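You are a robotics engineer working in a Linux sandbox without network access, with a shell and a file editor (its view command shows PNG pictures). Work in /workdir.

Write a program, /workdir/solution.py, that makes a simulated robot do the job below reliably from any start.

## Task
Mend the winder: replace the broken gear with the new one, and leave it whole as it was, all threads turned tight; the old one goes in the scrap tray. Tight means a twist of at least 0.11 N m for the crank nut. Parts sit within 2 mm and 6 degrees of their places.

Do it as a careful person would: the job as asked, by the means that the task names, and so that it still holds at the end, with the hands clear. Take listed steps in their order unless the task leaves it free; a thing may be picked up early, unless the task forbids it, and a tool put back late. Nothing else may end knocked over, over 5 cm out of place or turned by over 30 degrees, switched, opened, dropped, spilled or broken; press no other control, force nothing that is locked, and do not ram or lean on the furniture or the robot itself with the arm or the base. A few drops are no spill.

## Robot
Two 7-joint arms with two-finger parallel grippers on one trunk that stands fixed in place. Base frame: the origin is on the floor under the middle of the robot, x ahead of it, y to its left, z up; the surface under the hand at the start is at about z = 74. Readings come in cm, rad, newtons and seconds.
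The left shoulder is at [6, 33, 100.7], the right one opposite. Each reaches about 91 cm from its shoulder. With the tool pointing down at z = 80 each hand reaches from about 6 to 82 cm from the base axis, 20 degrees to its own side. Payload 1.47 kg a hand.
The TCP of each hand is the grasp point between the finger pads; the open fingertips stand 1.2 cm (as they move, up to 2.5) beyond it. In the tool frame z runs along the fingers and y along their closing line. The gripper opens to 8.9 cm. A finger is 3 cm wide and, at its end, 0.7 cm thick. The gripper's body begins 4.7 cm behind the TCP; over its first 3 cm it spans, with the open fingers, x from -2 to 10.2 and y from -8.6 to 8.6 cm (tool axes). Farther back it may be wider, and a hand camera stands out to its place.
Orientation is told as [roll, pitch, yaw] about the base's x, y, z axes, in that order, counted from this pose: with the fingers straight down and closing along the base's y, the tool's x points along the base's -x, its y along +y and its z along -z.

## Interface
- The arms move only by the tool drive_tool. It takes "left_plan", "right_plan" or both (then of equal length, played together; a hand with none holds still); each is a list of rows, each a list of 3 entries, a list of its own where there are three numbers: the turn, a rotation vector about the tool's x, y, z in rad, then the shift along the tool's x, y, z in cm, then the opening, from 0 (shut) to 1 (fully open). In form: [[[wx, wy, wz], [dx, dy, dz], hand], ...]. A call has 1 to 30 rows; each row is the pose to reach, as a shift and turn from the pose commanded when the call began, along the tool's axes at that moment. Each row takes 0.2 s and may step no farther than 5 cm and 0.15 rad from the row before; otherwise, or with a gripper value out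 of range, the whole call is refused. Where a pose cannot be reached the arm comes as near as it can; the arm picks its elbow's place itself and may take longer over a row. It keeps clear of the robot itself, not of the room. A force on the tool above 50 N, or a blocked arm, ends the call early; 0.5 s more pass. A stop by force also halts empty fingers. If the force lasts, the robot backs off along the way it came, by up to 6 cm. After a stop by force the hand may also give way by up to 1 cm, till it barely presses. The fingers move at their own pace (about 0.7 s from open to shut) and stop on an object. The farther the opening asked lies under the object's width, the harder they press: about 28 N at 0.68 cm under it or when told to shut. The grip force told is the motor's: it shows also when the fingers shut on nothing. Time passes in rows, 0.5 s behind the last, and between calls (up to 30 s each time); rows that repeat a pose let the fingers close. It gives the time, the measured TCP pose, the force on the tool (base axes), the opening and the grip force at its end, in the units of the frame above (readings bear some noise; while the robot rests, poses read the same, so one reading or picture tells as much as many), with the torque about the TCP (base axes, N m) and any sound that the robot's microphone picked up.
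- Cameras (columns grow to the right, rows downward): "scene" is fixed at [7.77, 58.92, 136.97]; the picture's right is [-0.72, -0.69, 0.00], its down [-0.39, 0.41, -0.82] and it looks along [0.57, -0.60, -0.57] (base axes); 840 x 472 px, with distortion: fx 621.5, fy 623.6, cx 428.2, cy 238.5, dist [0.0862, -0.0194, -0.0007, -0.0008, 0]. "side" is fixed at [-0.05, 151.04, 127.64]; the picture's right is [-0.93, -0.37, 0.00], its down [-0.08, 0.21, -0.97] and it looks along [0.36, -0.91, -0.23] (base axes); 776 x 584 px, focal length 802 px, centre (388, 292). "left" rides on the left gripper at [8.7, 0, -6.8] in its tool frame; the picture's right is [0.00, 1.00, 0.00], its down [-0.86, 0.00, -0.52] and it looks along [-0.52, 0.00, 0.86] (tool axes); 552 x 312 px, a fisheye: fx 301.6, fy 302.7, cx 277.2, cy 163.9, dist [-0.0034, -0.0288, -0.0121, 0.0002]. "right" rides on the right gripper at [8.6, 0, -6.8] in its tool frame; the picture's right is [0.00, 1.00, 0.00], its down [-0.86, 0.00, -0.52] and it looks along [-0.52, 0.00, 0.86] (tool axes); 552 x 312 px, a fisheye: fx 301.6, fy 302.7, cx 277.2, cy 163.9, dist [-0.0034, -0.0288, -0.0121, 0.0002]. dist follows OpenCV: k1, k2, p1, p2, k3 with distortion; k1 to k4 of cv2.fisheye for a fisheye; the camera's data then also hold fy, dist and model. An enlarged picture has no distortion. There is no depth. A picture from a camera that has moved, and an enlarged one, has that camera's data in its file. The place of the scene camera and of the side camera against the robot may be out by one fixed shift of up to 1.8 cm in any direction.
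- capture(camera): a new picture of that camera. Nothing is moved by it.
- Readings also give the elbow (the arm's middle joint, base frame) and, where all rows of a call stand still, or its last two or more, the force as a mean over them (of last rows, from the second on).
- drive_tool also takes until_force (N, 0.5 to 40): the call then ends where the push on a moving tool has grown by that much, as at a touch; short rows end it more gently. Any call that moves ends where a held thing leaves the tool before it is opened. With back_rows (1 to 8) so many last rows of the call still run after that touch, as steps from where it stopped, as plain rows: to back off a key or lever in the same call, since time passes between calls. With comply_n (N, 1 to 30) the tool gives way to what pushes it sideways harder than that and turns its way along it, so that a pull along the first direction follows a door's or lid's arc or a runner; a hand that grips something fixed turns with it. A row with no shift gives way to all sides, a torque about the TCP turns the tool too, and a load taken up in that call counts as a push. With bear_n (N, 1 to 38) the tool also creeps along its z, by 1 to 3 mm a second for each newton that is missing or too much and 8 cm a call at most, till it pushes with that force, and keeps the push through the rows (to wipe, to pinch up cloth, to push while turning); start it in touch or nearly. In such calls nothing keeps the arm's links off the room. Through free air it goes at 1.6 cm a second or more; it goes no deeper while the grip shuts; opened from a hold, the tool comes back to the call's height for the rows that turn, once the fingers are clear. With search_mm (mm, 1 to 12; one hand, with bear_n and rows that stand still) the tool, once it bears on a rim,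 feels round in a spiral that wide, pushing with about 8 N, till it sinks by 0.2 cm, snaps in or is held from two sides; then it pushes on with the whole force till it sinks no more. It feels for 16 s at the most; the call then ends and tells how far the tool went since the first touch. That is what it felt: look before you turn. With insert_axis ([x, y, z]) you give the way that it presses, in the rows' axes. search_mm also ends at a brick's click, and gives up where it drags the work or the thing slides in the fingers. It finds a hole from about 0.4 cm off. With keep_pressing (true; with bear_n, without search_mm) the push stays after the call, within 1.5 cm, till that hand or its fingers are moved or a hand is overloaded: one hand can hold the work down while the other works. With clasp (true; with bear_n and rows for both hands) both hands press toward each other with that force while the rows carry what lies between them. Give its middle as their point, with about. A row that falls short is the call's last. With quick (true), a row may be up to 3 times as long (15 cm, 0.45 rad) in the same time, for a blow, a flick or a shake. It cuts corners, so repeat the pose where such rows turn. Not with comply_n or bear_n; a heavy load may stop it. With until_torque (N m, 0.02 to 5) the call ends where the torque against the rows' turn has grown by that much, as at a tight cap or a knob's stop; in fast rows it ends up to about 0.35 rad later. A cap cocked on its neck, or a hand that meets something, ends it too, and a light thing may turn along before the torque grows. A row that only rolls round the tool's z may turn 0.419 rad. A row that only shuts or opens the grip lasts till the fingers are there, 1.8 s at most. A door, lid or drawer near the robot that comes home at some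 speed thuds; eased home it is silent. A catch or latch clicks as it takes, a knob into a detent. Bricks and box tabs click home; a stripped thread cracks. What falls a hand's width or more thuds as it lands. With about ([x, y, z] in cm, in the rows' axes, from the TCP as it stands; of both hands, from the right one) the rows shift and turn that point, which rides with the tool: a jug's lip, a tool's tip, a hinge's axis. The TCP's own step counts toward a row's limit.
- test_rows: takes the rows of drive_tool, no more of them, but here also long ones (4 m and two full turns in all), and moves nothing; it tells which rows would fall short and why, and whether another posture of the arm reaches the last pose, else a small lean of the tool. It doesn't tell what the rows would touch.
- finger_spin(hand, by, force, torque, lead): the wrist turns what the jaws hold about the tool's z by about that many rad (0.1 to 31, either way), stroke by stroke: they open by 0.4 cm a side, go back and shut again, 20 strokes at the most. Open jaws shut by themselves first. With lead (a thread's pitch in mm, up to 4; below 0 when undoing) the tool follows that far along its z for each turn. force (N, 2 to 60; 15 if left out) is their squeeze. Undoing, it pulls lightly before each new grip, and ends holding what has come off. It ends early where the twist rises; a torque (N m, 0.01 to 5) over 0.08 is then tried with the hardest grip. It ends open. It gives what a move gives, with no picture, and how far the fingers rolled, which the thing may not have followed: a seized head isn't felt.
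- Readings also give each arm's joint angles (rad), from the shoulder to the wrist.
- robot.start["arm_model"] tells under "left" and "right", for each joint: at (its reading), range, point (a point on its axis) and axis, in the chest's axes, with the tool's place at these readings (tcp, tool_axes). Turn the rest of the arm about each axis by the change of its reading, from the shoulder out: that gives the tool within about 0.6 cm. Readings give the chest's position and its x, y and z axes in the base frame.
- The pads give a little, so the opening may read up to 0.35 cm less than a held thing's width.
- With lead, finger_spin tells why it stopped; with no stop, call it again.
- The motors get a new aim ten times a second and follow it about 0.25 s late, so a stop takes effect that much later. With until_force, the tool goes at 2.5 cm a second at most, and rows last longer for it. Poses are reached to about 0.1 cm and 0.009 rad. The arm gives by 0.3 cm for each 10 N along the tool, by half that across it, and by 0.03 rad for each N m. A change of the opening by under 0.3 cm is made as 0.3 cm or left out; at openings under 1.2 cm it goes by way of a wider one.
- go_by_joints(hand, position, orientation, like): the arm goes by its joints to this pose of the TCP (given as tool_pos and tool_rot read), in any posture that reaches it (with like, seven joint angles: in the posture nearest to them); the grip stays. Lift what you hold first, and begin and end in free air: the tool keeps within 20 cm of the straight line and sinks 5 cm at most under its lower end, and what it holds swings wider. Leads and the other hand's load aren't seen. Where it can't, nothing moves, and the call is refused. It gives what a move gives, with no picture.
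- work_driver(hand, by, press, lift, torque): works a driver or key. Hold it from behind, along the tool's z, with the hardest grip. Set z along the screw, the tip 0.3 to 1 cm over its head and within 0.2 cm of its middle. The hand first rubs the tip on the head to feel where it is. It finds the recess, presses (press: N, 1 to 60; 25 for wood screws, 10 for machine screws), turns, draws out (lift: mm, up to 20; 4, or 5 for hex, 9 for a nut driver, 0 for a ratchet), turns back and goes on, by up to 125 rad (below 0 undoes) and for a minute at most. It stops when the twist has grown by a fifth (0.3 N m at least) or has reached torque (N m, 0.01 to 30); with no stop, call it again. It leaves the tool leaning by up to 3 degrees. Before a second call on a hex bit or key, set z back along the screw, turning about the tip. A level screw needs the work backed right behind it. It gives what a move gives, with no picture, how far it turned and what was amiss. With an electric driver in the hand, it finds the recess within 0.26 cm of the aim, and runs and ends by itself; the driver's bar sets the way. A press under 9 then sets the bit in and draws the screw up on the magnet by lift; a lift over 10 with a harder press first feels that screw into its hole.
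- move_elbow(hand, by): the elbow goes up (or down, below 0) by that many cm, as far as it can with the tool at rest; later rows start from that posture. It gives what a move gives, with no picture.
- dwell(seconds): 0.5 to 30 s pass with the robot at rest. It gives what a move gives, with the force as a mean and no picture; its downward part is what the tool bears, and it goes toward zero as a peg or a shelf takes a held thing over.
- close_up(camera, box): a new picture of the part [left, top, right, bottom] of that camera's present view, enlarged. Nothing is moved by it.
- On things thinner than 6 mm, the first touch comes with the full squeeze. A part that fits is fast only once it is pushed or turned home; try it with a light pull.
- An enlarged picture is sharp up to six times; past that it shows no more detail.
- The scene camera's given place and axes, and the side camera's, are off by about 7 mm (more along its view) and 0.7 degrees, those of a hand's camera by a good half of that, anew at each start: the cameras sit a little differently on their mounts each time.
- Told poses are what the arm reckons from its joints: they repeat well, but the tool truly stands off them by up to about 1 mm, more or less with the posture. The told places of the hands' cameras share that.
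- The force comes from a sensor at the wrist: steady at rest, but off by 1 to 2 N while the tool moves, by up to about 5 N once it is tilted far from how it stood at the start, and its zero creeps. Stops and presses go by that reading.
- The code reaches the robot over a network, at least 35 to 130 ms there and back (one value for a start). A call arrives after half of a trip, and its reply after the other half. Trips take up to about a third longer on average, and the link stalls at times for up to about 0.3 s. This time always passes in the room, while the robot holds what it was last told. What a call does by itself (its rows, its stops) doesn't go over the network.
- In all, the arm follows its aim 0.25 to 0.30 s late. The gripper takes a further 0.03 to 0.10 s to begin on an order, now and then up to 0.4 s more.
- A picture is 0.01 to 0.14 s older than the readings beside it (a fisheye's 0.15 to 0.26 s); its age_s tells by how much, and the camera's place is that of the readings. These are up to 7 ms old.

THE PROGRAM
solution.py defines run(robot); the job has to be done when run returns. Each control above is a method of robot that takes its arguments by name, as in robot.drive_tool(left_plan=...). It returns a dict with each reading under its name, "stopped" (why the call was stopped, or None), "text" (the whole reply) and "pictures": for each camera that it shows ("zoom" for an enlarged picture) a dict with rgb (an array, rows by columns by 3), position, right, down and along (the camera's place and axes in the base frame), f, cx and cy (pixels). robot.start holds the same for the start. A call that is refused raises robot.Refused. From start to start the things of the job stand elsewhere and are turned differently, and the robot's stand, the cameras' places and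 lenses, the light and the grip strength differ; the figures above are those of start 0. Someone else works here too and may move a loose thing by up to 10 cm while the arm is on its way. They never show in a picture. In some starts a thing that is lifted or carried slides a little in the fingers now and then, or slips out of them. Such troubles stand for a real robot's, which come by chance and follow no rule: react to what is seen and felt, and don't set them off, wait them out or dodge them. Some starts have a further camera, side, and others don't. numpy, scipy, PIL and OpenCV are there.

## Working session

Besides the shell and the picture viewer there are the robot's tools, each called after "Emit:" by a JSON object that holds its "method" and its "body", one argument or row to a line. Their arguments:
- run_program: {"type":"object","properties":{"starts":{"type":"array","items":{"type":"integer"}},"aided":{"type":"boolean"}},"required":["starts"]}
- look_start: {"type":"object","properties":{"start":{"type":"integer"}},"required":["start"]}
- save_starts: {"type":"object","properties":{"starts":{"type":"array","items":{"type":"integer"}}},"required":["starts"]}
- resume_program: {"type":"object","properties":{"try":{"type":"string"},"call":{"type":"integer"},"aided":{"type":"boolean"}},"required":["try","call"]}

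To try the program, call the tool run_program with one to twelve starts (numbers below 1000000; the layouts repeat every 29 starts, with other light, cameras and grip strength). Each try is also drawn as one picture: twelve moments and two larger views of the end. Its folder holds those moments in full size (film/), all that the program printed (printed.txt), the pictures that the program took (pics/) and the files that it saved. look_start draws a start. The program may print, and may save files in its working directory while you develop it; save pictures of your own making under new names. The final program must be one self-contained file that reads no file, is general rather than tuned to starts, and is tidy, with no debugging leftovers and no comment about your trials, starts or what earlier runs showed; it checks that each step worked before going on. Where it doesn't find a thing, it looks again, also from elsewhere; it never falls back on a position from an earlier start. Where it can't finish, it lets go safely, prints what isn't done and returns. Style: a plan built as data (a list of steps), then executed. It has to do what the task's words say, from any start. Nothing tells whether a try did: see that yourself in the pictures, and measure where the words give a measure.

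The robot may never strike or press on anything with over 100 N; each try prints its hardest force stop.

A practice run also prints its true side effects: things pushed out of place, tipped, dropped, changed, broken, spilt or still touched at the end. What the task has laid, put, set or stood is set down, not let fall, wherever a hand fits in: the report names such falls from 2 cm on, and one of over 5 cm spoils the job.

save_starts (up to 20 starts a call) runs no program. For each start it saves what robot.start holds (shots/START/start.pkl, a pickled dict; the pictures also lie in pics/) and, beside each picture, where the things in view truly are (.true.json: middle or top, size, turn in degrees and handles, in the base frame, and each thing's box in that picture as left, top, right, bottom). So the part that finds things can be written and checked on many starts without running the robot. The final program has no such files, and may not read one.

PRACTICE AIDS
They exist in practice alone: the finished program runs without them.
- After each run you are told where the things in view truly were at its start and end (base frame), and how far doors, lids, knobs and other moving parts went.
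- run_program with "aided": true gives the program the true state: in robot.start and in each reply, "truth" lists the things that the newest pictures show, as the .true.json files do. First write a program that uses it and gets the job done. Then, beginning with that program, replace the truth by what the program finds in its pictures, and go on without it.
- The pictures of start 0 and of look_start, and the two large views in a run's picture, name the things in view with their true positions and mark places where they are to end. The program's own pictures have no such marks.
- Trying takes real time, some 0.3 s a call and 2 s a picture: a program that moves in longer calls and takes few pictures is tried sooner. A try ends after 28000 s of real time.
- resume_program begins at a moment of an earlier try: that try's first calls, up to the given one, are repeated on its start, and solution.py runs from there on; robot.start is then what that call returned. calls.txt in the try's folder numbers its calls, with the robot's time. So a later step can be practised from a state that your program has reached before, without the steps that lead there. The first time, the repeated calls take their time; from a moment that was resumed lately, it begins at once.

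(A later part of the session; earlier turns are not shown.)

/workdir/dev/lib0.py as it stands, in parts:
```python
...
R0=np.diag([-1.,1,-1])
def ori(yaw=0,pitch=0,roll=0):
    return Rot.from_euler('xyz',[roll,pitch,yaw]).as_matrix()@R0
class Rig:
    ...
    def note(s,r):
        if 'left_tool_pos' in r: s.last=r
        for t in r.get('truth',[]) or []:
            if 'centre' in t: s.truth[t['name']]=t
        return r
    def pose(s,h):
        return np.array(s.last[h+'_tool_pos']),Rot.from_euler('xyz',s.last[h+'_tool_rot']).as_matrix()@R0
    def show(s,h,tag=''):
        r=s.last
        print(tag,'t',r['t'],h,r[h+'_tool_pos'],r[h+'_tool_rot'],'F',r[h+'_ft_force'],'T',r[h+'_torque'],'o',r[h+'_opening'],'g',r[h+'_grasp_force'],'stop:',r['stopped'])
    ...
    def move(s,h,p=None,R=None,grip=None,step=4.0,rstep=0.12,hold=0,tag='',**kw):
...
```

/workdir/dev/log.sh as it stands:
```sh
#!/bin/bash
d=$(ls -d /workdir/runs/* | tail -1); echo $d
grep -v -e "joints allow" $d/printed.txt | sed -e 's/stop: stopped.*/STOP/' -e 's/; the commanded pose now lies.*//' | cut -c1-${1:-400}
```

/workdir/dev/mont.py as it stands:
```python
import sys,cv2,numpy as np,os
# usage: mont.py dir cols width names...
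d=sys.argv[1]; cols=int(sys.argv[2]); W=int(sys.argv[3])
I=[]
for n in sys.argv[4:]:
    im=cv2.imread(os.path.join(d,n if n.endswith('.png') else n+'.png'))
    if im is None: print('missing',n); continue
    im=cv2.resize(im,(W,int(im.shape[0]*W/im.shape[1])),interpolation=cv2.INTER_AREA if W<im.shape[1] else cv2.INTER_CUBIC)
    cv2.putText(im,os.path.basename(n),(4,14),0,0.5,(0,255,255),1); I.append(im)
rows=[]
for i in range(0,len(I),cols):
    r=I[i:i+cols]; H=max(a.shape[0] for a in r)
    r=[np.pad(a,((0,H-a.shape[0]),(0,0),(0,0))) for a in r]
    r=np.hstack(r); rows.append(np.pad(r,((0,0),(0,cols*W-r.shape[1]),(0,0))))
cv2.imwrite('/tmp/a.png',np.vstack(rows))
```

```bash
cd /workdir; dev/log.sh | grep -v -e "^ t " -e look; d=$(ls -d runs/* | tail -1); python3 dev/mont.py $d 4 450 g2 g4 g4s k4s h1 h2 k0 k1 k4z m1 m2 m4s g6 k6
```

```text
/workdir/runs/009_start0
grip t 359.9 left [60.36, 18.39, 81.07] [-0.002, 0.002, 2.628] F [3.3, 2.2, -0.3] T [0.06, -0.02, -0.05] o 1.01 g 27.5 stop: None
   T gear guard [59.7, 17.5, 78.8] -120.0 1 [77.9, 79.8]
lift t 361.6 left [60.18, 18.31, 81.84] [-0.01, 0.003, 2.63] F [4.1, 3.5, -3.1] T [0.25, -0.23, -0.07] o 1.01 g 28.1 stop: None
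lift t 363.8 left [60.05, 17.91, 85.11] [0.019, -0.007, 2.625] F [0.2, -0.1, -1.0] T [0.03, 0.05, -0.01] o 1.05 g 27.9 stop: None
   T gear guard [59.4, 16.9, 82.8] -120.0 1 [81.7, 84.0]
    | heard: thud
    | stopped in row 2 (left hand): the held thing left the tool; the commanded pose is now the measured one
touch t 371.2 left [38.95, 20.0, 76.47] [0.0, -0.003, 3.14] F [0.3, 0.0, -0.4] T [0.01, 0.05, 0.0] o 0.0 g 22.6 STOP
    | stopped in row 10 (left hand): the force on the tool changed by as much as was asked
grip t 372.9 left [38.93, 20.01, 76.45] [0.0, -0.004, -3.138] F [0.4, -0.1, -0.3] T [0.03, 0.07, -0.01] o 8.88 g 0.0 stop: None
   T gear guard [59.6, 17.4, 78.8] -119.0 0 [77.9, 79.7]
grip t 398.8 left [57.87, 14.23, 81.26] [-0.005, 0.003, -2.089] F [0.2, 0.0, -0.1] T [0.03, 0.02, 0.0] o 1.41 g 21.5 stop: None
lift t 401.2 left [57.89, 14.21, 82.92] [0.0, 0.0, -2.087] F [-0.4, 2.7, -2.8] T [0.08, 0.12, -0.02] o 1.41 g 21.7 stop: None
   T winder base [60.2, 18.4, 80.1] -119.0 0 [74.8, 85.4]
   T new gear [64.1, -11.7, 76.4] -112.0 0 [74.8, 78.1]
   T spindle pinion [62.5, 22.5, 78.3] -121.0 0 [76.7, 80.0]
   T gear guard [59.6, 17.4, 80.2] -119.0 0 [79.3, 81.2]
   T winder crank [52.8, 37.2, 76.9] -120.0 0 [74.8, 79.0]
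   T winding cone [66.0, 46.1, 79.5] -121.0 0 [74.8, 84.3]
   T crank nut [53.0, 45.9, 75.5] -97.0 0 [74.8, 76.2]
   T broken gear [57.8, 14.1, 80.0] -120.0 0 [78.3, 81.7]
   T winder parts board [58.9, 18.3, 74.4] -94.0 0 [74.0, 74.8]
   T winder leaflet [86.0, 17.3, 87.3] -94.0 0 [74.0, 100.5]
   T scrap tray [52.2, -2.5, 75.8] -94.0 0 [74.8, 76.8]
   T idler gear [60.8, 19.4, 77.2] -116.0 0 [76.7, 77.7]
lift t 403.9 left [57.92, 14.18, 87.15] [0.003, -0.002, -2.089] F [0.2, 0.1, -2.0] T [-0.03, 0.05, -0.01] o 1.41 g 21.7 stop: None
touch t 410.4 left [52.24, -2.48, 79.78] [0.002, 0.005, -1.567] F [0.5, 0.2, -0.5] T [0.0, 0.06, 0.0] o 1.41 g 21.6 STOP
    | stopped in row 8 (left hand): the force on the tool changed by as much as was asked
grip t 411.9 left [52.26, -2.46, 79.79] [-0.003, 0.0, -1.565] F [0.5, 0.3, -0.3] T [-0.02, 0.07, -0.01] o 8.84 g 0.2 stop: None
   T winder base [60.2, 18.4, 80.1] -119.0 0 [74.8, 85.4]
   T new gear [64.1, -11.7, 76.4] -112.0 0 [74.8, 78.1]
   T spindle pinion [62.5, 22.5, 78.3] -121.0 0 [76.7, 80.0]
   T gear guard [52.1, 1.2, 77.6] -90.0 4 [76.1, 79.0]
   T winder crank [52.8, 37.2, 76.9] -120.0 0 [74.8, 79.0]
   T winding cone [66.0, 46.0, 79.5] -121.0 0 [74.8, 84.3]
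   T crank nut [53.0, 45.9, 75.5] -97.0 0 [74.8, 76.2]
   T broken gear [52.2, -2.6, 76.8] -90.0 0 [75.2, 78.5]
   T winder parts board [58.9, 18.3, 74.4] -94.0 0 [74.0, 74.8]
   T winder leaflet [86.0, 17.3, 87.3] -94.0 0 [74.0, 100.5]
   T scrap tray [52.2, -2.5, 75.8] -94.0 0 [74.8, 76.8]
   T idler gear [60.8, 19.4, 77.2] -116.0 0 [76.7, 77.7]
```

View /tmp/a.png

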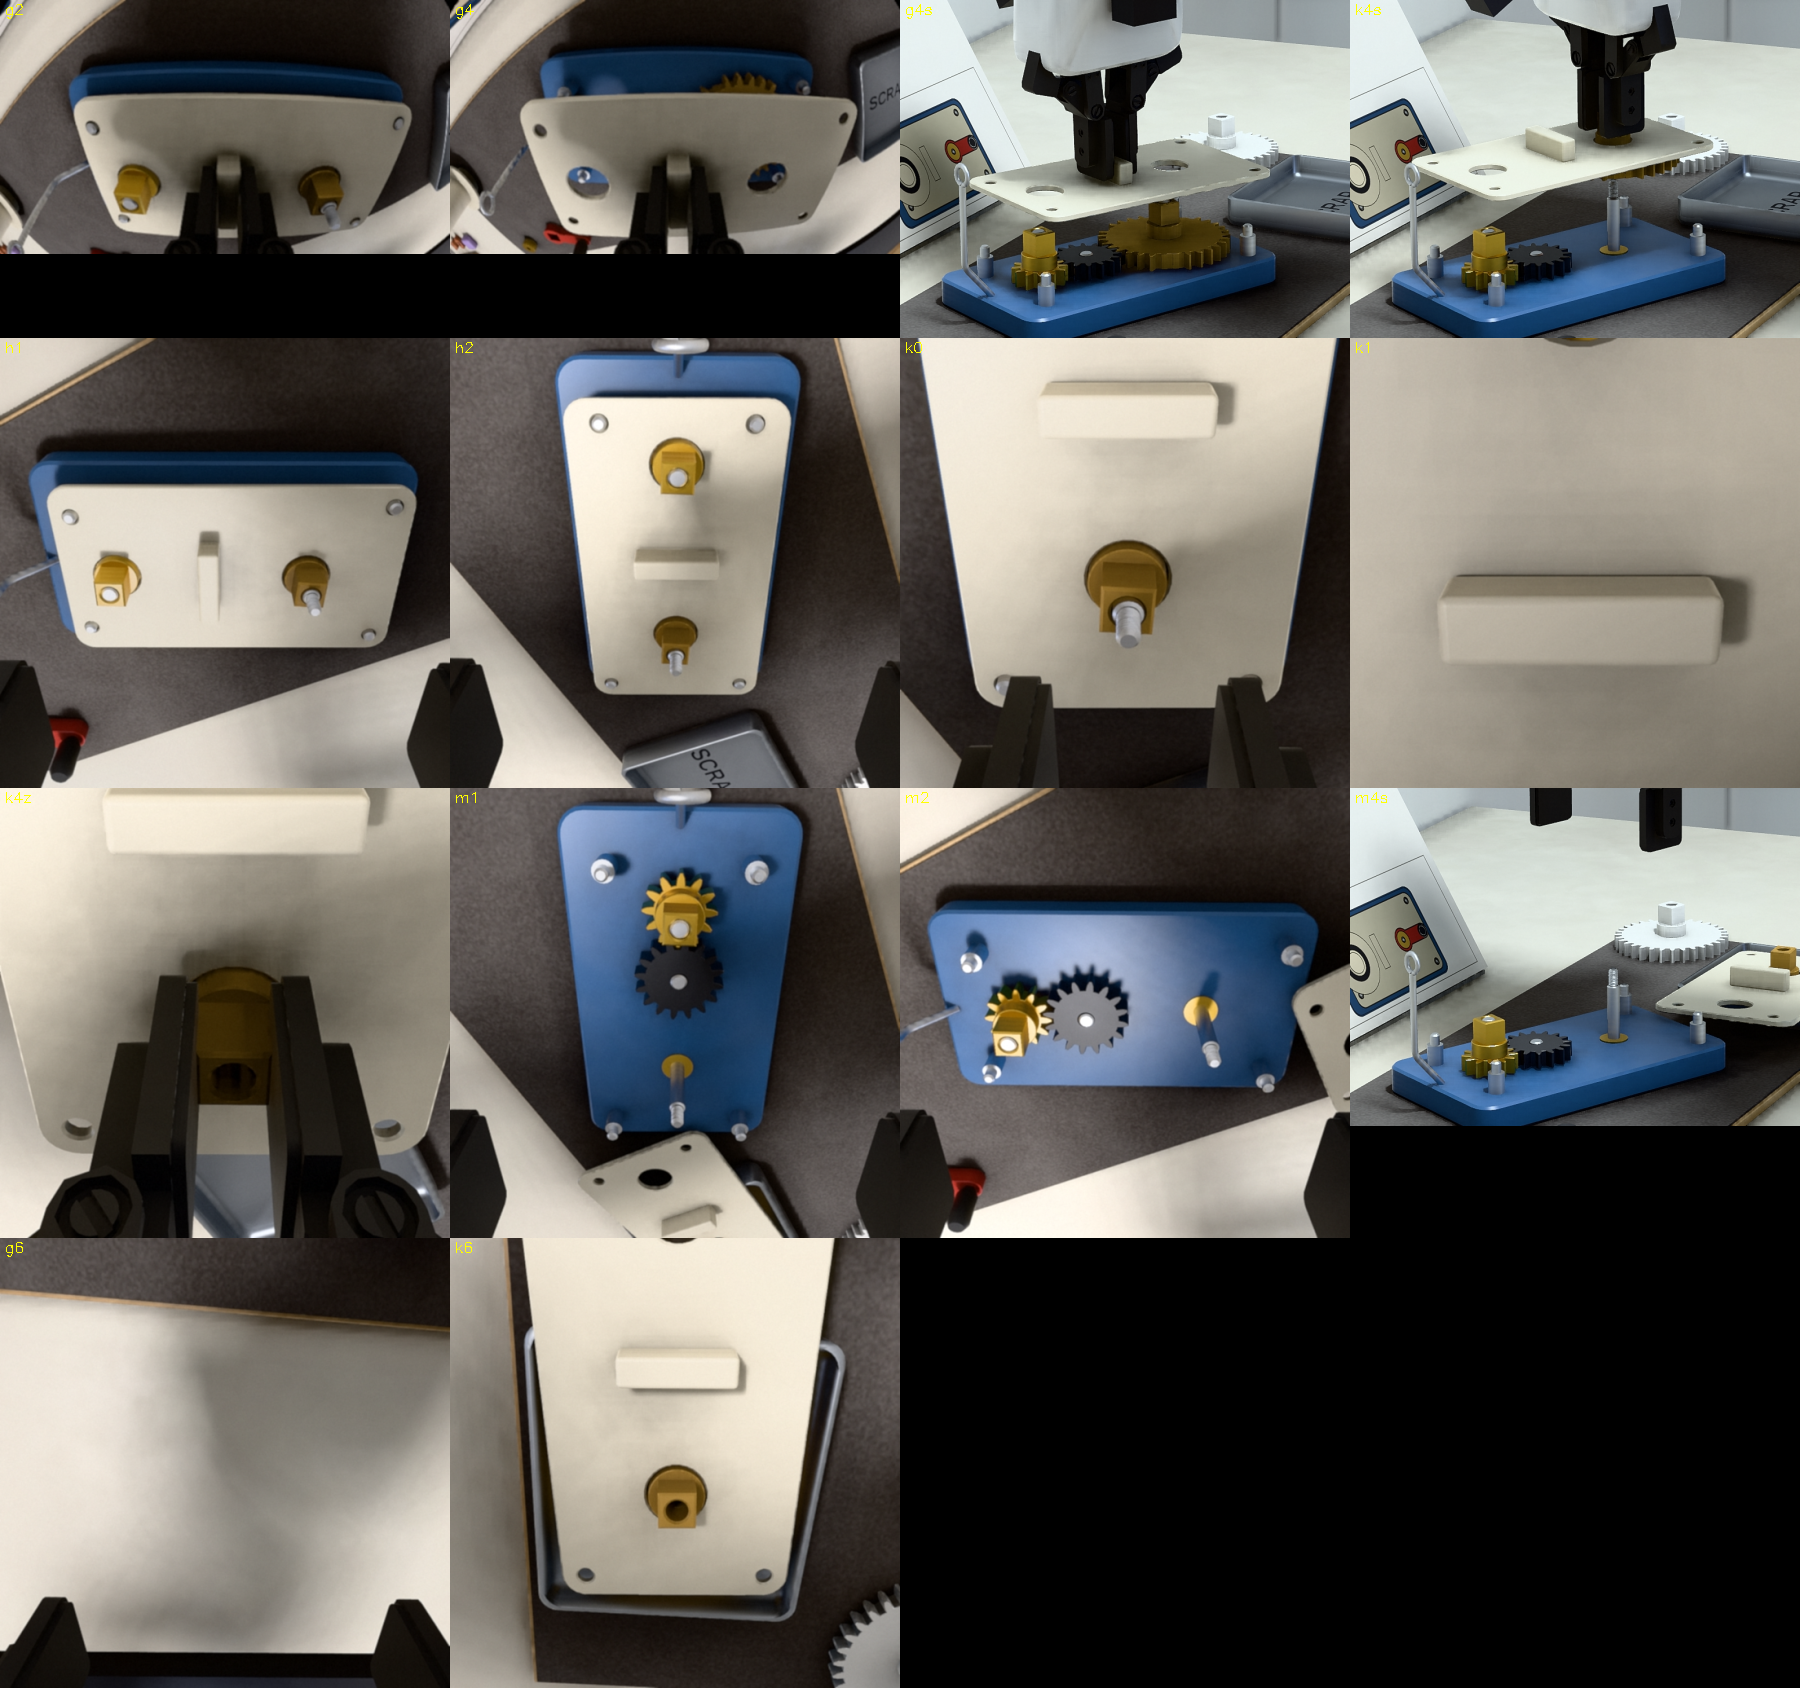

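```bash
cd /workdir; dev/log.sh | head -16; d=$(ls -d runs/* | tail -1); python3 dev/mont.py $d 2 800 g1 g2 g3 g4 g5 g4s
```

```text
/workdir/runs/009_start0
 t 357.0 left [60.17, 18.24, 85.96] [-0.004, 0.002, 2.623] F [0.3, 0.0, -0.3] T [0.02, 0.07, -0.01] o 2.56 g 0.2 stop: None
 t 358.8 left [60.25, 18.13, 81.04] [0.002, 0.0, 2.627] F [0.5, 0.0, -0.2] T [-0.01, 0.1, 0.0] o 2.56 g 0.0 stop: None
grip t 359.9 left [60.36, 18.39, 81.07] [-0.002, 0.002, 2.628] F [3.3, 2.2, -0.3] T [0.06, -0.02, -0.05] o 1.01 g 27.5 stop: None
   T gear guard [59.7, 17.5, 78.8] -120.0 1 [77.9, 79.8]
lift t 361.6 left [60.18, 18.31, 81.84] [-0.01, 0.003, 2.63] F [4.1, 3.5, -3.1] T [0.25, -0.23, -0.07] o 1.01 g 28.1 stop: None
lift t 363.8 left [60.05, 17.91, 85.11] [0.019, -0.007, 2.625] F [0.2, -0.1, -1.0] T [0.03, 0.05, -0.01] o 1.05 g 27.9 stop: None
   T gear guard [59.4, 16.9, 82.8] -120.0 1 [81.7, 84.0]
 t 365.3 left [60.15, 18.14, 93.08] [-0.002, 0.0, 2.625] F [0.2, 0.1, -0.1] T [-0.01, 0.03, -0.01] o 0.0 g 22.9 STOP
    | heard: thud
    | stopped in row 2 (left hand): the held thing left the tool; the commanded pose is now the measured one
 t 367.2 left [38.99, 20.08, 92.95] [0.0, 0.007, 3.14] F [0.5, 0.1, -0.2] T [0.0, 0.07, -0.01] o 0.0 g 22.8 stop: None
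 t 368.6 left [38.96, 19.94, 78.01] [0.0, -0.005, 3.138] F [0.3, 0.1, -0.3] T [-0.01, 0.04, 0.0] o 0.0 g 22.2 stop: None
touch t 371.2 left [38.95, 20.0, 76.47] [0.0, -0.003, 3.14] F [0.3, 0.0, -0.4] T [0.01, 0.05, 0.0] o 0.0 g 22.6 STOP
    | stopped in row 10 (left hand): the force on the tool changed by as much as was asked
grip t 372.9 left [38.93, 20.01, 76.45] [0.0, -0.004, -3.138] F [0.4, -0.1, -0.3] T [0.03, 0.07, -0.01] o 8.88 g 0.0 stop: None
```

View /tmp/a.png

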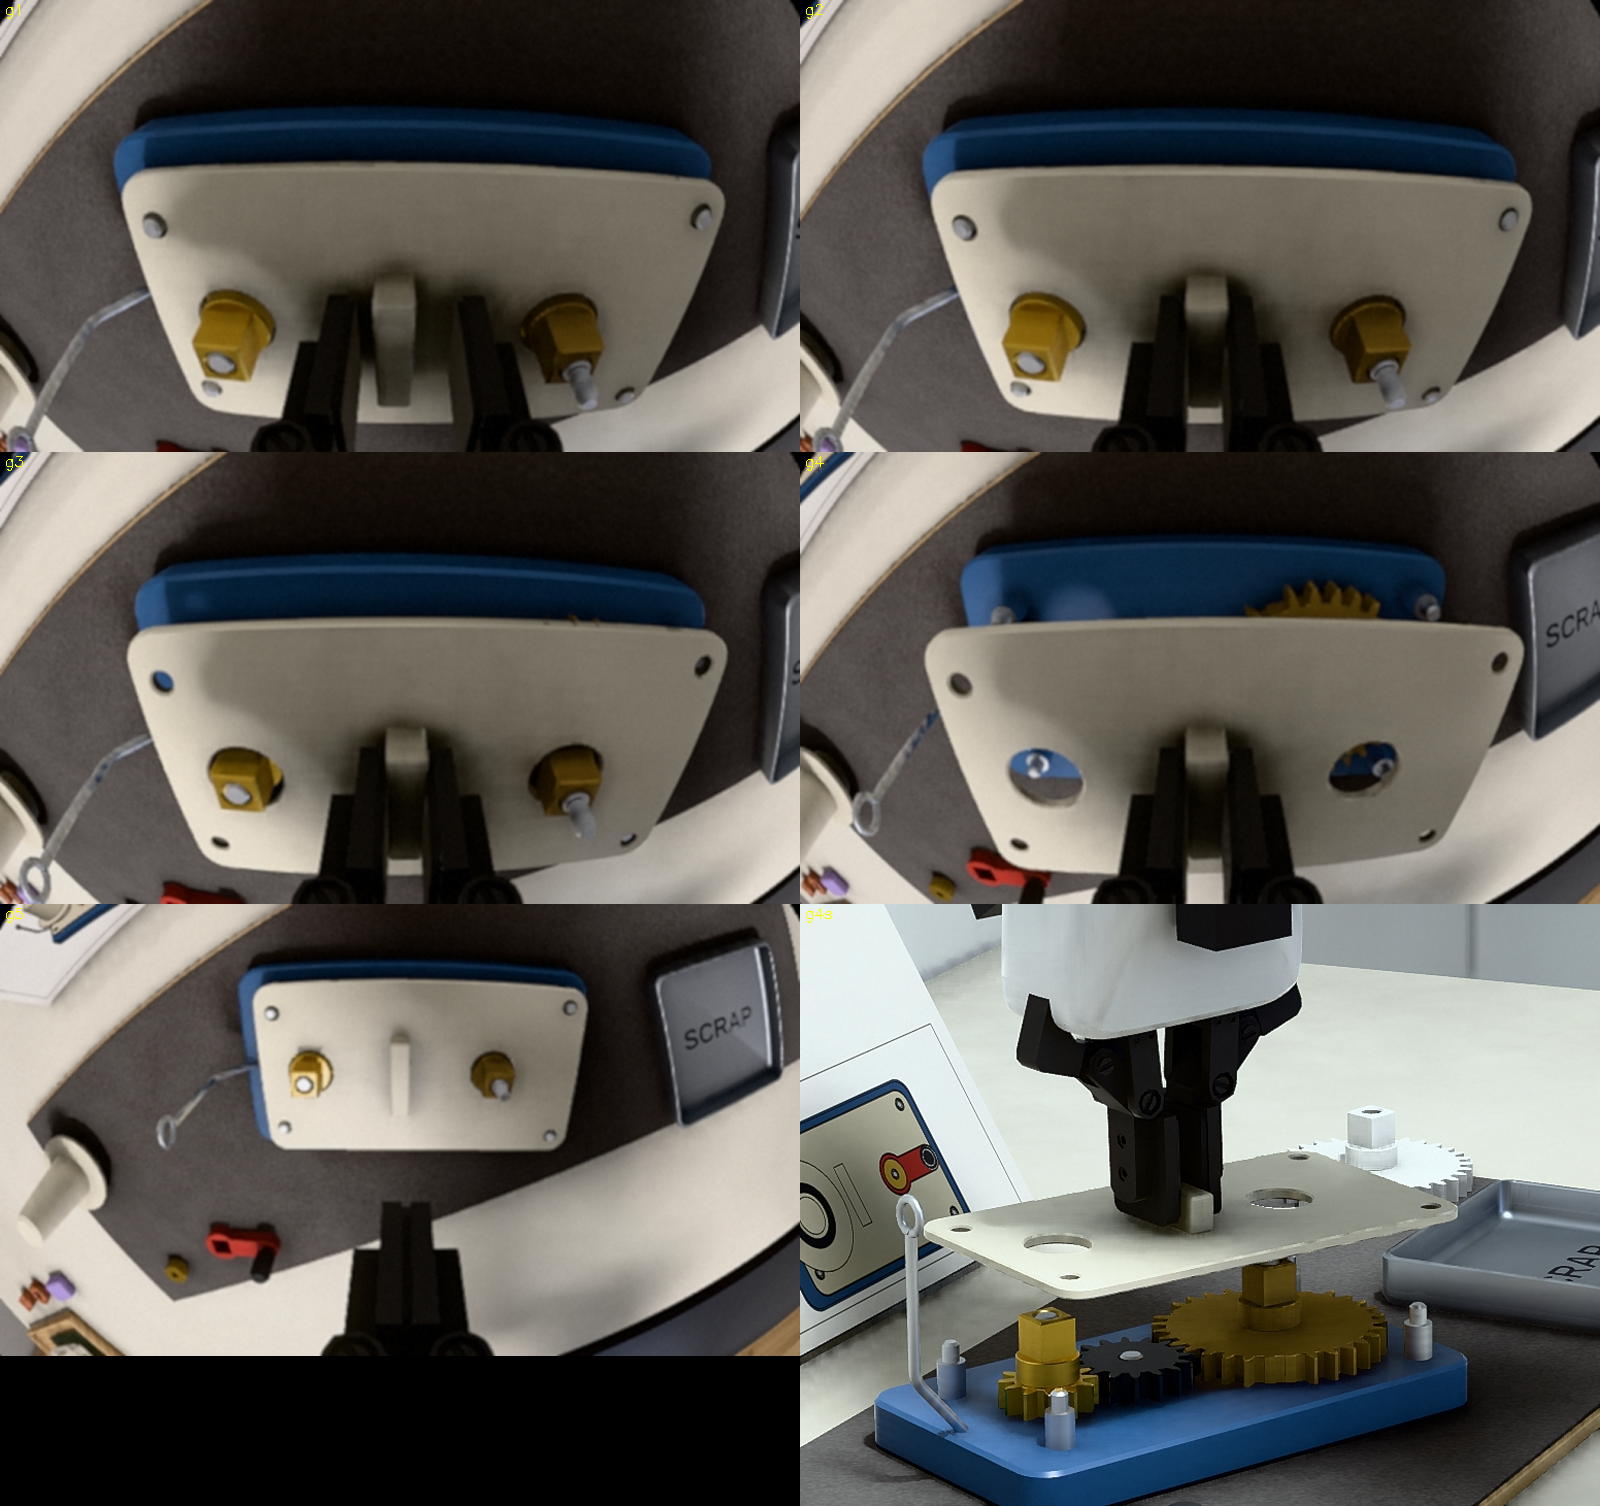

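```bash
cd /workdir; cat > dev/e7.py <<'EOF'
def run(robot):
    g=Rig(robot); L='left'
    g.move('right',[40,-30,102])
    p0,Q=np.array(robot.start['left_tool_pos']),np.array(robot.start['arm_model']['left']['tool_axes']).T
    print(Q)
    cmd=[p0,Rot.from_euler('xyz',robot.start['left_tool_rot']).as_matrix()@R0]
    def go(p,R,n=1,hold=0,tag=''):
        p=np.array(p,float); d=cmd[1].T@(p-cmd[0]); w=Rot.from_matrix(cmd[1].T@R).as_rotvec()
        rows=[[list(w*i/n),list(d*i/n),1.0] for i in list(range(1,n+1))+[n]*hold]
        r=g.note(robot.drive_tool(left_plan=rows)); cmd[:]=p,R
        pm,Rm=g.pose(L)
        print(tag,np.round(p,2),'err',np.round(pm-p,2),np.round(Rot.from_matrix(Rm@R.T).as_rotvec(),3),r['left_joint angles'])
    R=ori(-2.0); P=np.array([58,14,92.])
    go(P,R,20)
    for i in range(3): go(P,R,1,2,'rest')
    g.note(robot.dwell(seconds=3)); g.show(L)
    for ax in range(3):
        e=np.eye(3)[ax]
        for s in (0.03,0.06,0.1,0.2,0.3,0.2,0.1,0.0,-0.1,-0.05,0.0): go(P+e*s,R,1,0,f'ax{ax}')
    for k in range(3):
        go(P+[0,0,4],R,4,0,'up')
        for z in (3,2,1,0.5,0): go(P+[0,0,z],R,4,0,'down')
    for k in range(3):
        go(P+[5,5,4],R,4,0,'off'); go(P,R,3,0,'back'); go(P,R,1,0,'rest')
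EOF
cat dev/lib0.py dev/e7.py > solution.py
```

```text
(no output)
```

Emit:
{"method": "run_program", "body": {
  "starts": [0],
  "aided": true
}}

```text
start 0: the program ran to its end; ended at 77 s after 66 calls; force stops 0; side effects: none; picture: runs/010_start0/film.png
truly, at the start (base frame, cm): winder base middle [60.4, 18.5, 80.1], turned -119.0 degrees; new gear middle [64.1, -11.7, 76.4], turned -112.0 degrees; gear guard middle [59.8, 17.5, 78.8], turned -119.0 degrees; winder crank middle [57.0, 12.6, 80.7], turned -119.0 degrees; winding cone middle [62.6, 22.5, 83.3], turned -119.0 degrees; crank nut middle [57.9, 14.2, 80.9], turned -119.0 degrees; broken gear middle [57.9, 14.2, 78.3], turned -119.0 degrees; scrap tray top [52.2, -2.5, 75.2], turned -4.0 degrees; scrap tray middle [52.2, -2.5, 75.8], turned -94.0 degrees; winder parts board middle [58.9, 18.3, 74.4], turned -94.0 degrees
truly, at the end (base frame, cm): winder base middle [60.4, 18.5, 80.1], turned -119.0 degrees; new gear middle [64.1, -11.7, 76.4], turned -112.0 degrees; gear guard middle [59.8, 17.5, 78.8], turned -119.0 degrees; winder crank middle [57.0, 12.6, 80.7], turned -119.0 degrees; winding cone middle [62.6, 22.5, 83.3], turned -119.0 degrees; crank nut middle [57.9, 14.2, 80.9], turned -119.0 degrees; broken gear middle [57.9, 14.2, 78.3], turned -119.0 degrees; scrap tray top [52.2, -2.5, 75.2], turned -4.0 degrees; winder parts board middle [58.9, 18.3, 74.4], turned -94.0 degrees; scrap tray middle [52.2, -2.5, 75.8], turned -94.0 degrees; winder leaflet middle [86.0, 17.3, 87.3], turned -94.0 degrees
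  ] [-0.518, 0.555, 1.058, 1.744, -0.52, 1.157, 1.836]
up [58. 14. 96.] err [ 0.01 -0.03 -0.01] [-0.004  0.002  0.   ] [-0.538, 0.52, 1.103, 1.677, -0.482, 1.25, 1.812]
down [58. 14. 95.] err [ 0.04  0.02 -0.03] [-0.004  0.002  0.   ] [-0.532, 0.529, 1.091, 1.693, -0.49, 1.227, 1.815]
down [58. 14. 94.] err [-0.01 -0.05 -0.04] [-0.004  0.002  0.   ] [-0.527, 0.536, 1.079, 1.712, -0.499, 1.203, 1.822]
down [58. 14. 93.] err [ 0.01 -0.02 -0.02] [-0.003  0.003 -0.   ] [-0.522, 0.545, 1.068, 1.728, -0.508, 1.18, 1.827]
down [58.  14.  92.5] err [ 0.   -0.02  0.  ] [-0.004  0.002  0.   ] [-0.52, 0.548, 1.061, 1.737, -0.513, 1.168, 1.831]
down [58. 14. 92.] err [ 0.02 -0.02 -0.04] [-0.004  0.002  0.   ] [-0.517, 0.553, 1.054, 1.744, -0.518, 1.157, 1.834]
up [58. 14. 96.] err [-0.03 -0.01  0.01] [-0.004  0.002  0.001] [-0.538, 0.517, 1.101, 1.679, -0.478, 1.248, 1.81]
down [58. 14. 95.] err [-0.02 -0.04 -0.08] [-0.004  0.002  0.   ] [-0.532, 0.525, 1.089, 1.698, -0.487, 1.223, 1.815]
down [58. 14. 94.] err [ 0.01  0.03 -0.06] [-0.004  0.002  0.   ] [-0.529, 0.532, 1.077, 1.714, -0.496, 1.201, 1.82]
down [58. 14. 93.] err [ 0.01  0.01 -0.02] [-0.003  0.003 -0.   ] [-0.522, 0.541, 1.065, 1.73, -0.506, 1.178, 1.826]
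down [58.  14.  92.5] err [ 0.04  0.   -0.04] [-0.004  0.002  0.   ] [-0.517, 0.546, 1.058, 1.737, -0.511, 1.166, 1.829]
down [58. 14. 92.] err [ 0.05 -0.02 -0.01] [-0.004  0.002  0.001] [-0.513, 0.552, 1.051, 1.744, -0.515, 1.155, 1.833]
off [63. 19. 96.] err [-0.03 -0.02 -0.08] [-0.004  0.003 -0.   ] [-0.506, 0.625, 1.019, 1.504, -0.536, 1.314, 1.707]
back [58. 14. 92.] err [-0.02  0.04 -0.02] [-0.002  0.001 -0.   ] [-0.527, 0.559, 1.07, 1.747, -0.531, 1.161, 1.841]
rest [58. 14. 92.] err [-0.06  0.02 -0.05] [-0.002  0.001 -0.002] [-0.527, 0.559, 1.07, 1.747, -0.531, 1.159, 1.84]
off [63. 19. 96.] err [-0.04 -0.12 -0.11] [-0.003  0.003 -0.003] [-0.497, 0.62, 1.007, 1.506, -0.529, 1.312, 1.702]
back [58. 14. 92.] err [0.01 0.02 0.  ] [ 0.     0.    -0.002] [-0.524, 0.557, 1.065, 1.745, -0.529, 1.161, 1.84]
rest [58. 14. 92.] err [ 0.01  0.01 -0.01] [-0.002  0.001 -0.002] [-0.524, 0.559, 1.066, 1.745, -0.529, 1.161, 1.838]
off [63. 19. 96.] err [ 0.03  0.04 -0.06] [-0.002  0.001 -0.002] [-0.497, 0.618, 1.004, 1.504, -0.527, 1.312, 1.7]
back [58. 14. 92.] err [ 0.01  0.06 -0.05] [0. 0. 0.] [-0.52, 0.553, 1.059, 1.747, -0.525, 1.157, 1.838]
rest [58. 14. 92.] err [ 0.03  0.02 -0.03] [-0.002  0.001 -0.002] [-0.52, 0.555, 1.059, 1.745, -0.524, 1.159, 1.836]
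```

```bash
cd /workdir; dev/log.sh
```

```text
/workdir/runs/010_start0
 t 2.8 right [40.05, -29.94, 102.0] [-0.002, -0.002, 0.002] F [-0.1, 0.2, 0.1] T [-0.03, 0.0, 0.01] o 8.88 g 0.0 stop: None
[[-1.0e+00 -5.0e-04  1.6e-03]
 [-5.0e-04  1.0e+00 -1.0e-03]
 [-1.6e-03 -1.0e-03 -1.0e+00]]
 [58. 14. 92.] err [-0.04 -0.02 -0.02] [-0.004  0.002 -0.002] [-0.527, 0.562, 1.072, 1.745, -0.531, 1.161, 1.841]
rest [58. 14. 92.] err [-0.04 -0.02 -0.03] [-0.004  0.002  0.   ] [-0.529, 0.562, 1.072, 1.745, -0.531, 1.161, 1.841]
rest [58. 14. 92.] err [-0.04 -0.02 -0.03] [-0.004  0.002  0.   ] [-0.529, 0.562, 1.072, 1.745, -0.531, 1.161, 1.841]
rest [58. 14. 92.] err [-0.04 -0.01 -0.03] [-0.004  0.002  0.   ] [-0.529, 0.562, 1.072, 1.745, -0.531, 1.161, 1.841]
 t 14.7 left [57.96, 13.99, 91.97] [0.0, -0.004, -2.0] F [0.0, 0.1, -0.3] T [-0.01, 0.01, 0.0] o 8.88 g 0.0 stop: None
ax0 [58.03 14.   92.  ] err [-0.07 -0.02 -0.03] [-0.004  0.002  0.   ] [-0.529, 0.562, 1.072, 1.745, -0.531, 1.161, 1.841]
ax0 [58.06 14.   92.  ] err [-0.1  -0.01 -0.03] [-0.004  0.002  0.   ] [-0.529, 0.562, 1.072, 1.745, -0.531, 1.161, 1.841]
ax0 [58.1 14.  92. ] err [ 0.03  0.01 -0.04] [-0.004  0.002  0.   ] [-0.524, 0.565, 1.068, 1.738, -0.532, 1.162, 1.841]
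ax0 [58.2 14.  92. ] err [-0.08  0.01 -0.04] [-0.004  0.002  0.   ] [-0.524, 0.565, 1.068, 1.74, -0.532, 1.162, 1.841]
ax0 [58.3 14.  92. ] err [-0.04  0.   -0.07] [-0.004  0.002  0.   ] [-0.518, 0.569, 1.065, 1.733, -0.534, 1.166, 1.841]
ax0 [58.2 14.  92. ] err [ 0.06  0.   -0.06] [-0.004  0.002  0.   ] [-0.518, 0.569, 1.065, 1.733, -0.534, 1.166, 1.841]
ax0 [58.1 14.  92. ] err [0.01 0.   0.  ] [-0.004  0.002  0.   ] [-0.524, 0.564, 1.066, 1.74, -0.531, 1.162, 1.841]
ax0 [58. 14. 92.] err [-0.04 -0.01 -0.03] [-0.004  0.002  0.   ] [-0.527, 0.56, 1.07, 1.745, -0.529, 1.159, 1.841]
ax0 [57.9 14.  92. ] err [-0.08 -0.02  0.  ] [-0.004  0.002  0.   ] [-0.531, 0.555, 1.072, 1.752, -0.525, 1.157, 1.841]
ax0 [57.95 14.   92.  ] err [ 0.   -0.02 -0.03] [-0.004  0.002  0.   ] [-0.527, 0.56, 1.068, 1.745, -0.527, 1.159, 1.841]
ax0 [58. 14. 92.] err [-0.06 -0.01 -0.02] [-0.004  0.002  0.   ] [-0.527, 0.559, 1.068, 1.745, -0.527, 1.159, 1.841]
ax1 [58.   14.03 92.  ] err [-0.06 -0.04 -0.02] [-0.004  0.002  0.   ] [-0.527, 0.559, 1.068, 1.745, -0.527, 1.159, 1.841]
ax1 [58.   14.06 92.  ] err [-0.06 -0.07 -0.02] [-0.004  0.002  0.   ] [-0.527, 0.559, 1.068, 1.745, -0.527, 1.159, 1.841]
ax1 [58.  14.1 92. ] err [ 0.03 -0.02 -0.04] [-0.004  0.002  0.   ] [-0.527, 0.56, 1.068, 1.744, -0.529, 1.161, 1.84]
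ax1 [58.  14.2 92. ] err [-0.04 -0.06 -0.02] [-0.004  0.002  0.   ] [-0.531, 0.557, 1.07, 1.749, -0.527, 1.159, 1.838]
ax1 [58.  14.3 92. ] err [-0.03 -0.01  0.02] [-0.004  0.002  0.001] [-0.534, 0.557, 1.07, 1.751, -0.525, 1.157, 1.834]
ax1 [58.  14.2 92. ] err [ 0.03 -0.01 -0.03] [-0.004  0.002  0.   ] [-0.529, 0.559, 1.068, 1.745, -0.527, 1.159, 1.836]
ax1 [58.  14.1 92. ] err [-0.03  0.02 -0.01] [-0.004  0.002  0.   ] [-0.529, 0.557, 1.068, 1.747, -0.525, 1.159, 1.838]
ax1 [58. 14. 92.] err [-0.04 -0.01 -0.03] [-0.004  0.002  0.   ] [-0.525, 0.559, 1.066, 1.745, -0.527, 1.159, 1.84]
ax1 [58.  13.9 92. ] err [ 0.05  0.02 -0.01] [-0.004  0.002  0.   ] [-0.52, 0.56, 1.065, 1.74, -0.527, 1.161, 1.841]
ax1 [58.   13.95 92.  ] err [ 0.04 -0.03 -0.01] [-0.004  0.002  0.   ] [-0.52, 0.56, 1.065, 1.742, -0.527, 1.161, 1.841]
ax1 [58. 14. 92.] err [-0.05 -0.01  0.  ] [-0.004  0.002  0.   ] [-0.525, 0.559, 1.066, 1.745, -0.525, 1.159, 1.84]
ax2 [58.   14.   92.03] err [-0.03  0.   -0.03] [-0.004  0.002  0.   ] [-0.525, 0.559, 1.066, 1.745, -0.525, 1.159, 1.84]
ax2 [58.   14.   92.06] err [-0.03  0.   -0.07] [-0.004  0.002  0.   ] [-0.525, 0.559, 1.066, 1.745, -0.525, 1.159, 1.84]
ax2 [58.  14.  92.1] err [-0.03 -0.02  0.  ] [-0.004  0.002  0.   ] [-0.525, 0.557, 1.068, 1.744, -0.524, 1.161, 1.838]
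ax2 [58.  14.  92.2] err [-0.04 -0.01  0.02] [-0.004  0.002  0.   ] [-0.525, 0.555, 1.068, 1.742, -0.522, 1.164, 1.838]
ax2 [58.  14.  92.3] err [-0.01 -0.03  0.02] [-0.004  0.002  0.   ] [-0.525, 0.553, 1.068, 1.74, -0.522, 1.166, 1.836]
ax2 [58.  14.  92.2] err [-0.02 -0.04  0.  ] [-0.004  0.002  0.   ] [-0.525, 0.555, 1.066, 1.742, -0.522, 1.164, 1.838]
ax2 [58.  14.  92.1] err [-0.03 -0.03  0.  ] [-0.004  0.002  0.   ] [-0.524, 0.557, 1.066, 1.744, -0.524, 1.161, 1.838]
ax2 [58. 14. 92.] err [-0.04 -0.03 -0.02] [-0.004  0.002  0.   ] [-0.524, 0.557, 1.065, 1.745, -0.524, 1.159, 1.838]
ax2 [58.  14.  91.9] err [-0.04 -0.03 -0.04] [-0.004  0.002  0.   ] [-0.522, 0.559, 1.063, 1.747, -0.525, 1.157, 1.84]
ax2 [58.   14.   91.95] err [-0.04 -0.03 -0.07] [-0.004  0.002  0.   ] [-0.522, 0.559, 1.063, 1.747, -0.525, 1.157, 1.84]
ax2 [58. 14. 92.] err [-0.02 -0.05  0.01] [-0.004  0.002  0.   ] [-0.524, 0.557, 1.065, 1.745, -0.524, 1.159, 1.838]
up [58. 14. 96.] err [-0.06  0.    0.01] [-0.004  0.002  0.   ] [-0.531, 0.508, 1.087, 1.681, -0.468, 1.243, 1.803]
down [58. 14. 95.] err [-0.03  0.02 -0.02] [-0.004  0.002  0.   ] [-0.538, 0.529, 1.096, 1.696, -0.492, 1.225, 1.817]
down [58. 14. 94.] err [-0.05  0.01 -0.1 ] [-0.003  0.003 -0.   ] [-0.532, 0.536, 1.084, 1.716, -0.501, 1.201, 1.824]
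down [58. 14. 93.] err [-0.01 -0.03  0.  ] [-0.004  0.002  0.   ] [-0.525, 0.545, 1.072, 1.73, -0.51, 1.18, 1.829]
down [58.  14.  92.5] err [ 0.02 -0.04 -0.06] [-0.004  0.002  0.   ] [-0.52, 0.552, 1.063, 1.737, -0.517, 1.168, 1.833]
down [58. 14. 92.] err [ 0.02 -0.03 -0.02] [-0.004  0.002  0.   ] [-0.518, 0.555, 1.058, 1.744, -0.52, 1.157, 1.836]
up [58. 14. 96.] err [ 0.01 -0.03 -0.01] [-0.004  0.002  0.   ] [-0.538, 0.52, 1.103, 1.677, -0.482, 1.25, 1.812]
down [58. 14. 95.] err [ 0.04  0.02 -0.03] [-0.004  0.002  0.   ] [-0.532, 0.529, 1.091, 1.693, -0.49, 1.227, 1.815]
down [58. 14. 94.] err [-0.01 -0.05 -0.04] [-0.004  0.002  0.   ] [-0.527, 0.536, 1.079, 1.712, -0.499, 1.203, 1.822]
down [58. 14. 93.] err [ 0.01 -0.02 -0.02] [-0.003  0.003 -0.   ] [-0.522, 0.545, 1.068, 1.728, -0.508, 1.18, 1.827]
down [58.  14.  92.5] err [ 0.   -0.02  0.  ] [-0.004  0.002  0.   ] [-0.52, 0.548, 1.061, 1.737, -0.513, 1.168, 1.831]
down [58. 14. 92.] err [ 0.02 -0.02 -0.04] [-0.004  0.002  0.   ] [-0.517, 0.553, 1.054, 1.744, -0.518, 1.157, 1.834]
up [58. 14. 96.] err [-0.03 -0.01  0.01] [-0.004  0.002  0.001] [-0.538, 0.517, 1.101, 1.679, -0.478, 1.248, 1.81]
down [58. 14. 95.] err [-0.02 -0.04 -0.08] [-0.004  0.002  0.   ] [-0.532, 0.525, 1.089, 1.698, -0.487, 1.223, 1.815]
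down [58. 14. 94.] err [ 0.01  0.03 -0.06] [-0.004  0.002  0.   ] [-0.529, 0.532, 1.077, 1.714, -0.496, 1.201, 1.82]
down [58. 14. 93.] err [ 0.01  0.01 -0.02] [-0.003  0.003 -0.   ] [-0.522, 0.541, 1.065, 1.73, -0.506, 1.178, 1.826]
down [58.  14.  92.5] err [ 0.04  0.   -0.04] [-0.004  0.002  0.   ] [-0.517, 0.546, 1.058, 1.737, -0.511, 1.166, 1.829]
down [58. 14. 92.] err [ 0.05 -0.02 -0.01] [-0.004  0.002  0.001] [-0.513, 0.552, 1.051, 1.744, -0.515, 1.155, 1.833]
off [63. 19. 96.] err [-0.03 -0.02 -0.08] [-0.004  0.003 -0.   ] [-0.506, 0.625, 1.019, 1.504, -0.536, 1.314, 1.707]
back [58. 14. 92.] err [-0.02  0.04 -0.02] [-0.002  0.001 -0.   ] [-0.527, 0.559, 1.07, 1.747, -0.531, 1.161, 1.841]
rest [58. 14. 92.] err [-0.06  0.02 -0.05] [-0.002  0.001 -0.002] [-0.527, 0.559, 1.07, 1.747, -0.531, 1.159, 1.84]
off [63. 19. 96.] err [-0.04 -0.12 -0.11] [-0.003  0.003 -0.003] [-0.497, 0.62, 1.007, 1.506, -0.529, 1.312, 1.702]
back [58. 14. 92.] err [0.01 0.02 0.  ] [ 0.     0.    -0.002] [-0.524, 0.557, 1.065, 1.745, -0.529, 1.161, 1.84]
rest [58. 14. 92.] err [ 0.01  0.01 -0.01] [-0.002  0.001 -0.002] [-0.524, 0.559, 1.066, 1.745, -0.529, 1.161, 1.838]
off [63. 19. 96.] err [ 0.03  0.04 -0.06] [-0.002  0.001 -0.002] [-0.497, 0.618, 1.004, 1.504, -0.527, 1.312, 1.7]
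back [58. 14. 92.] err [ 0.01  0.06 -0.05] [0. 0. 0.] [-0.52, 0.553, 1.059, 1.747, -0.525, 1.157, 1.838]
rest [58. 14. 92.] err [ 0.03  0.02 -0.03] [-0.002  0.001 -0.002] [-0.52, 0.555, 1.059, 1.745, -0.524, 1.159, 1.836]
```

```bash
cd /workdir; cat > dev/lay.py <<'EOF'
import json,glob,pickle,cv2,numpy as np,sys
tiles=[]
for s in range(29):
    T={}
    for f in glob.glob(f'shots/{s}/pics/*.true.json'):
        for t in json.load(open(f))['things']:
            if 'centre' in t: T[t['name']]=t
    im=np.full((200,380,3),255,np.uint8); k=2.7
    P=lambda x,y:(int((85-y)*k),int((98-x)*k))
    for n,t in T.items():
        a=np.radians(t['yaw']); e=np.array([np.cos(a),np.sin(a)]); f=np.array([-e[1],e[0]]); c=np.array(t['centre'][:2])
        pts=[P(*(c+e*t['size'][0]/2*i+f*t['size'][1]/2*j)) for i,j in((1,1),(1,-1),(-1,-1),(-1,1))]
        col={'winder base':(255,0,0),'new gear':(0,150,0),'scrap tray':(0,0,255)}.get(n,(100,100,100))
        if n in('gear guard','winder crank','crank nut','broken gear','spindle pinion'): continue
        cv2.polylines(im,[np.array(pts)],True,col,1)
    for y in (33,-33): cv2.circle(im,P(6,y),int(70*k),(0,200,200),1)
    cv2.putText(im,str(s),(5,15),0,0.5,(0,0,0),1); cv2.rectangle(im,(0,0),(379,199),(0,0,0),1)
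    tiles.append(im)
    w=np.array(T['broken gear']['centre']); g=np.array(T['new gear']['centre']); t=np.array(T['scrap tray']['centre'])
    d=lambda p,y:round(float(np.hypot(p[0]-6,p[1]-y)),1)
    print(s,'L->winder',d(w,33),'R->winder',d(w,-33),'L->gear',d(g,33),'R->gear',d(g,-33),'L->tray',d(t,33),'R->tray',d(t,-33),'gear tilt',T['new gear']['tilt'],'others',[n for n in T if n.split()[0] not in('winder','new','scrap','gear','crank','broken','spindle','winding')])
tiles.append(tiles[0]*0)
cv2.imwrite('/tmp/a.png',np.vstack([np.hstack(tiles[i:i+5]) for i in range(0,30,5)]))
EOF
python3 dev/lay.py
```

```text
0 L->winder 55.2 R->winder 70.2 L->gear 73.3 R->gear 61.9 L->tray 58.3 R->tray 55.4 gear tilt 0 others []
1 L->winder 60.3 R->winder 74.9 L->gear 80.6 R->gear 67.7 L->tray 58.2 R->tray 56.2 gear tilt 10 others []
2 L->winder 52.1 R->winder 68.7 L->gear 75.0 R->gear 68.7 L->tray 59.8 R->tray 60.0 gear tilt 0 others ['lavender soap', 'cedar ring']
3 L->winder 59.6 R->winder 67.5 L->gear 79.9 R->gear 58.2 L->tray 65.2 R->tray 49.0 gear tilt 0 others []
4 L->winder 63.3 R->winder 69.0 L->gear 92.1 R->gear 64.9 L->tray 76.7 R->tray 62.6 gear tilt 0 others []
5 L->winder 57.8 R->winder 59.2 L->gear 85.3 R->gear 60.0 L->tray 74.4 R->tray 46.6 gear tilt 0 others []
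6 L->winder 58.5 R->winder 64.4 L->gear 77.9 R->gear 63.5 L->tray 63.6 R->tray 50.1 gear tilt 0 others []
7 L->winder 63.9 R->winder 64.9 L->gear 84.0 R->gear 64.8 L->tray 67.8 R->tray 47.1 gear tilt 0 others ['lavender soap']
8 L->winder 50.0 R->winder 70.0 L->gear 76.9 R->gear 68.3 L->tray 56.1 R->tray 60.7 gear tilt 0 others []
9 L->winder 58.9 R->winder 66.0 L->gear 75.8 R->gear 60.7 L->tray 65.7 R->tray 48.1 gear tilt 0 others []
10 L->winder 57.6 R->winder 74.4 L->gear 87.8 R->gear 66.5 L->tray 65.7 R->tray 61.7 gear tilt 8 others []
11 L->winder 56.4 R->winder 73.7 L->gear 78.8 R->gear 61.0 L->tray 56.0 R->tray 57.1 gear tilt 0 others []
12 L->winder 59.3 R->winder 64.5 L->gear 85.3 R->gear 60.2 L->tray 63.3 R->tray 50.3 gear tilt 0 others []
13 L->winder 67.2 R->winder 68.6 L->gear 96.4 R->gear 73.6 L->tray 77.6 R->tray 62.6 gear tilt 0 others ['lavender soap']
14 L->winder 58.5 R->winder 75.8 L->gear 72.6 R->gear 68.5 L->tray 53.8 R->tray 54.9 gear tilt 0 others ['lavender soap']
15 L->winder 63.0 R->winder 66.0 L->gear 85.4 R->gear 68.4 L->tray 72.7 R->tray 55.4 gear tilt 0 others []
16 L->winder 53.8 R->winder 78.8 L->gear 74.9 R->gear 64.7 L->tray 50.3 R->tray 60.2 gear tilt 0 others ['lavender soap']
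17 L->winder 68.8 R->winder 78.2 L->gear 90.8 R->gear 72.2 L->tray 72.9 R->tray 59.4 gear tilt 0 others ['lavender soap']
18 L->winder 57.7 R->winder 69.0 L->gear 78.2 R->gear 63.7 L->tray 59.0 R->tray 51.3 gear tilt 0 others []
19 L->winder 62.2 R->winder 66.9 L->gear 81.0 R->gear 60.4 L->tray 66.3 R->tray 49.0 gear tilt 0 others []
20 L->winder 64.8 R->winder 71.5 L->gear 84.0 R->gear 72.6 L->tray 69.3 R->tray 60.5 gear tilt 0 others []
21 L->winder 58.4 R->winder 75.4 L->gear 84.7 R->gear 69.6 L->tray 65.7 R->tray 66.0 gear tilt 0 others []
22 L->winder 63.6 R->winder 68.7 L->gear 84.1 R->gear 63.4 L->tray 67.7 R->tray 52.7 gear tilt 0 others []
23 L->winder 57.0 R->winder 73.0 L->gear 75.0 R->gear 65.5 L->tray 56.6 R->tray 51.4 gear tilt 0 others ['lavender soap', 'cedar ring', 'folded jumper']
24 L->winder 57.2 R->winder 61.6 L->gear 76.8 R->gear 57.3 L->tray 61.2 R->tray 47.0 gear tilt 0 others ['lavender soap', 'cedar ring']
25 L->winder 61.8 R->winder 57.6 L->gear 83.8 R->gear 64.9 L->tray 70.3 R->tray 50.2 gear tilt 0 others []
26 L->winder 56.8 R->winder 73.4 L->gear 81.5 R->gear 67.0 L->tray 67.8 R->tray 68.7 gear tilt 9 others []
27 L->winder 69.6 R->winder 77.6 L->gear 85.1 R->gear 76.0 L->tray 68.8 R->tray 62.6 gear tilt 0 others []
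28 L->winder 63.0 R->winder 61.5 L->gear 76.9 R->gear 61.2 L->tray 64.9 R->tray 48.5 gear tilt 0 others []
```

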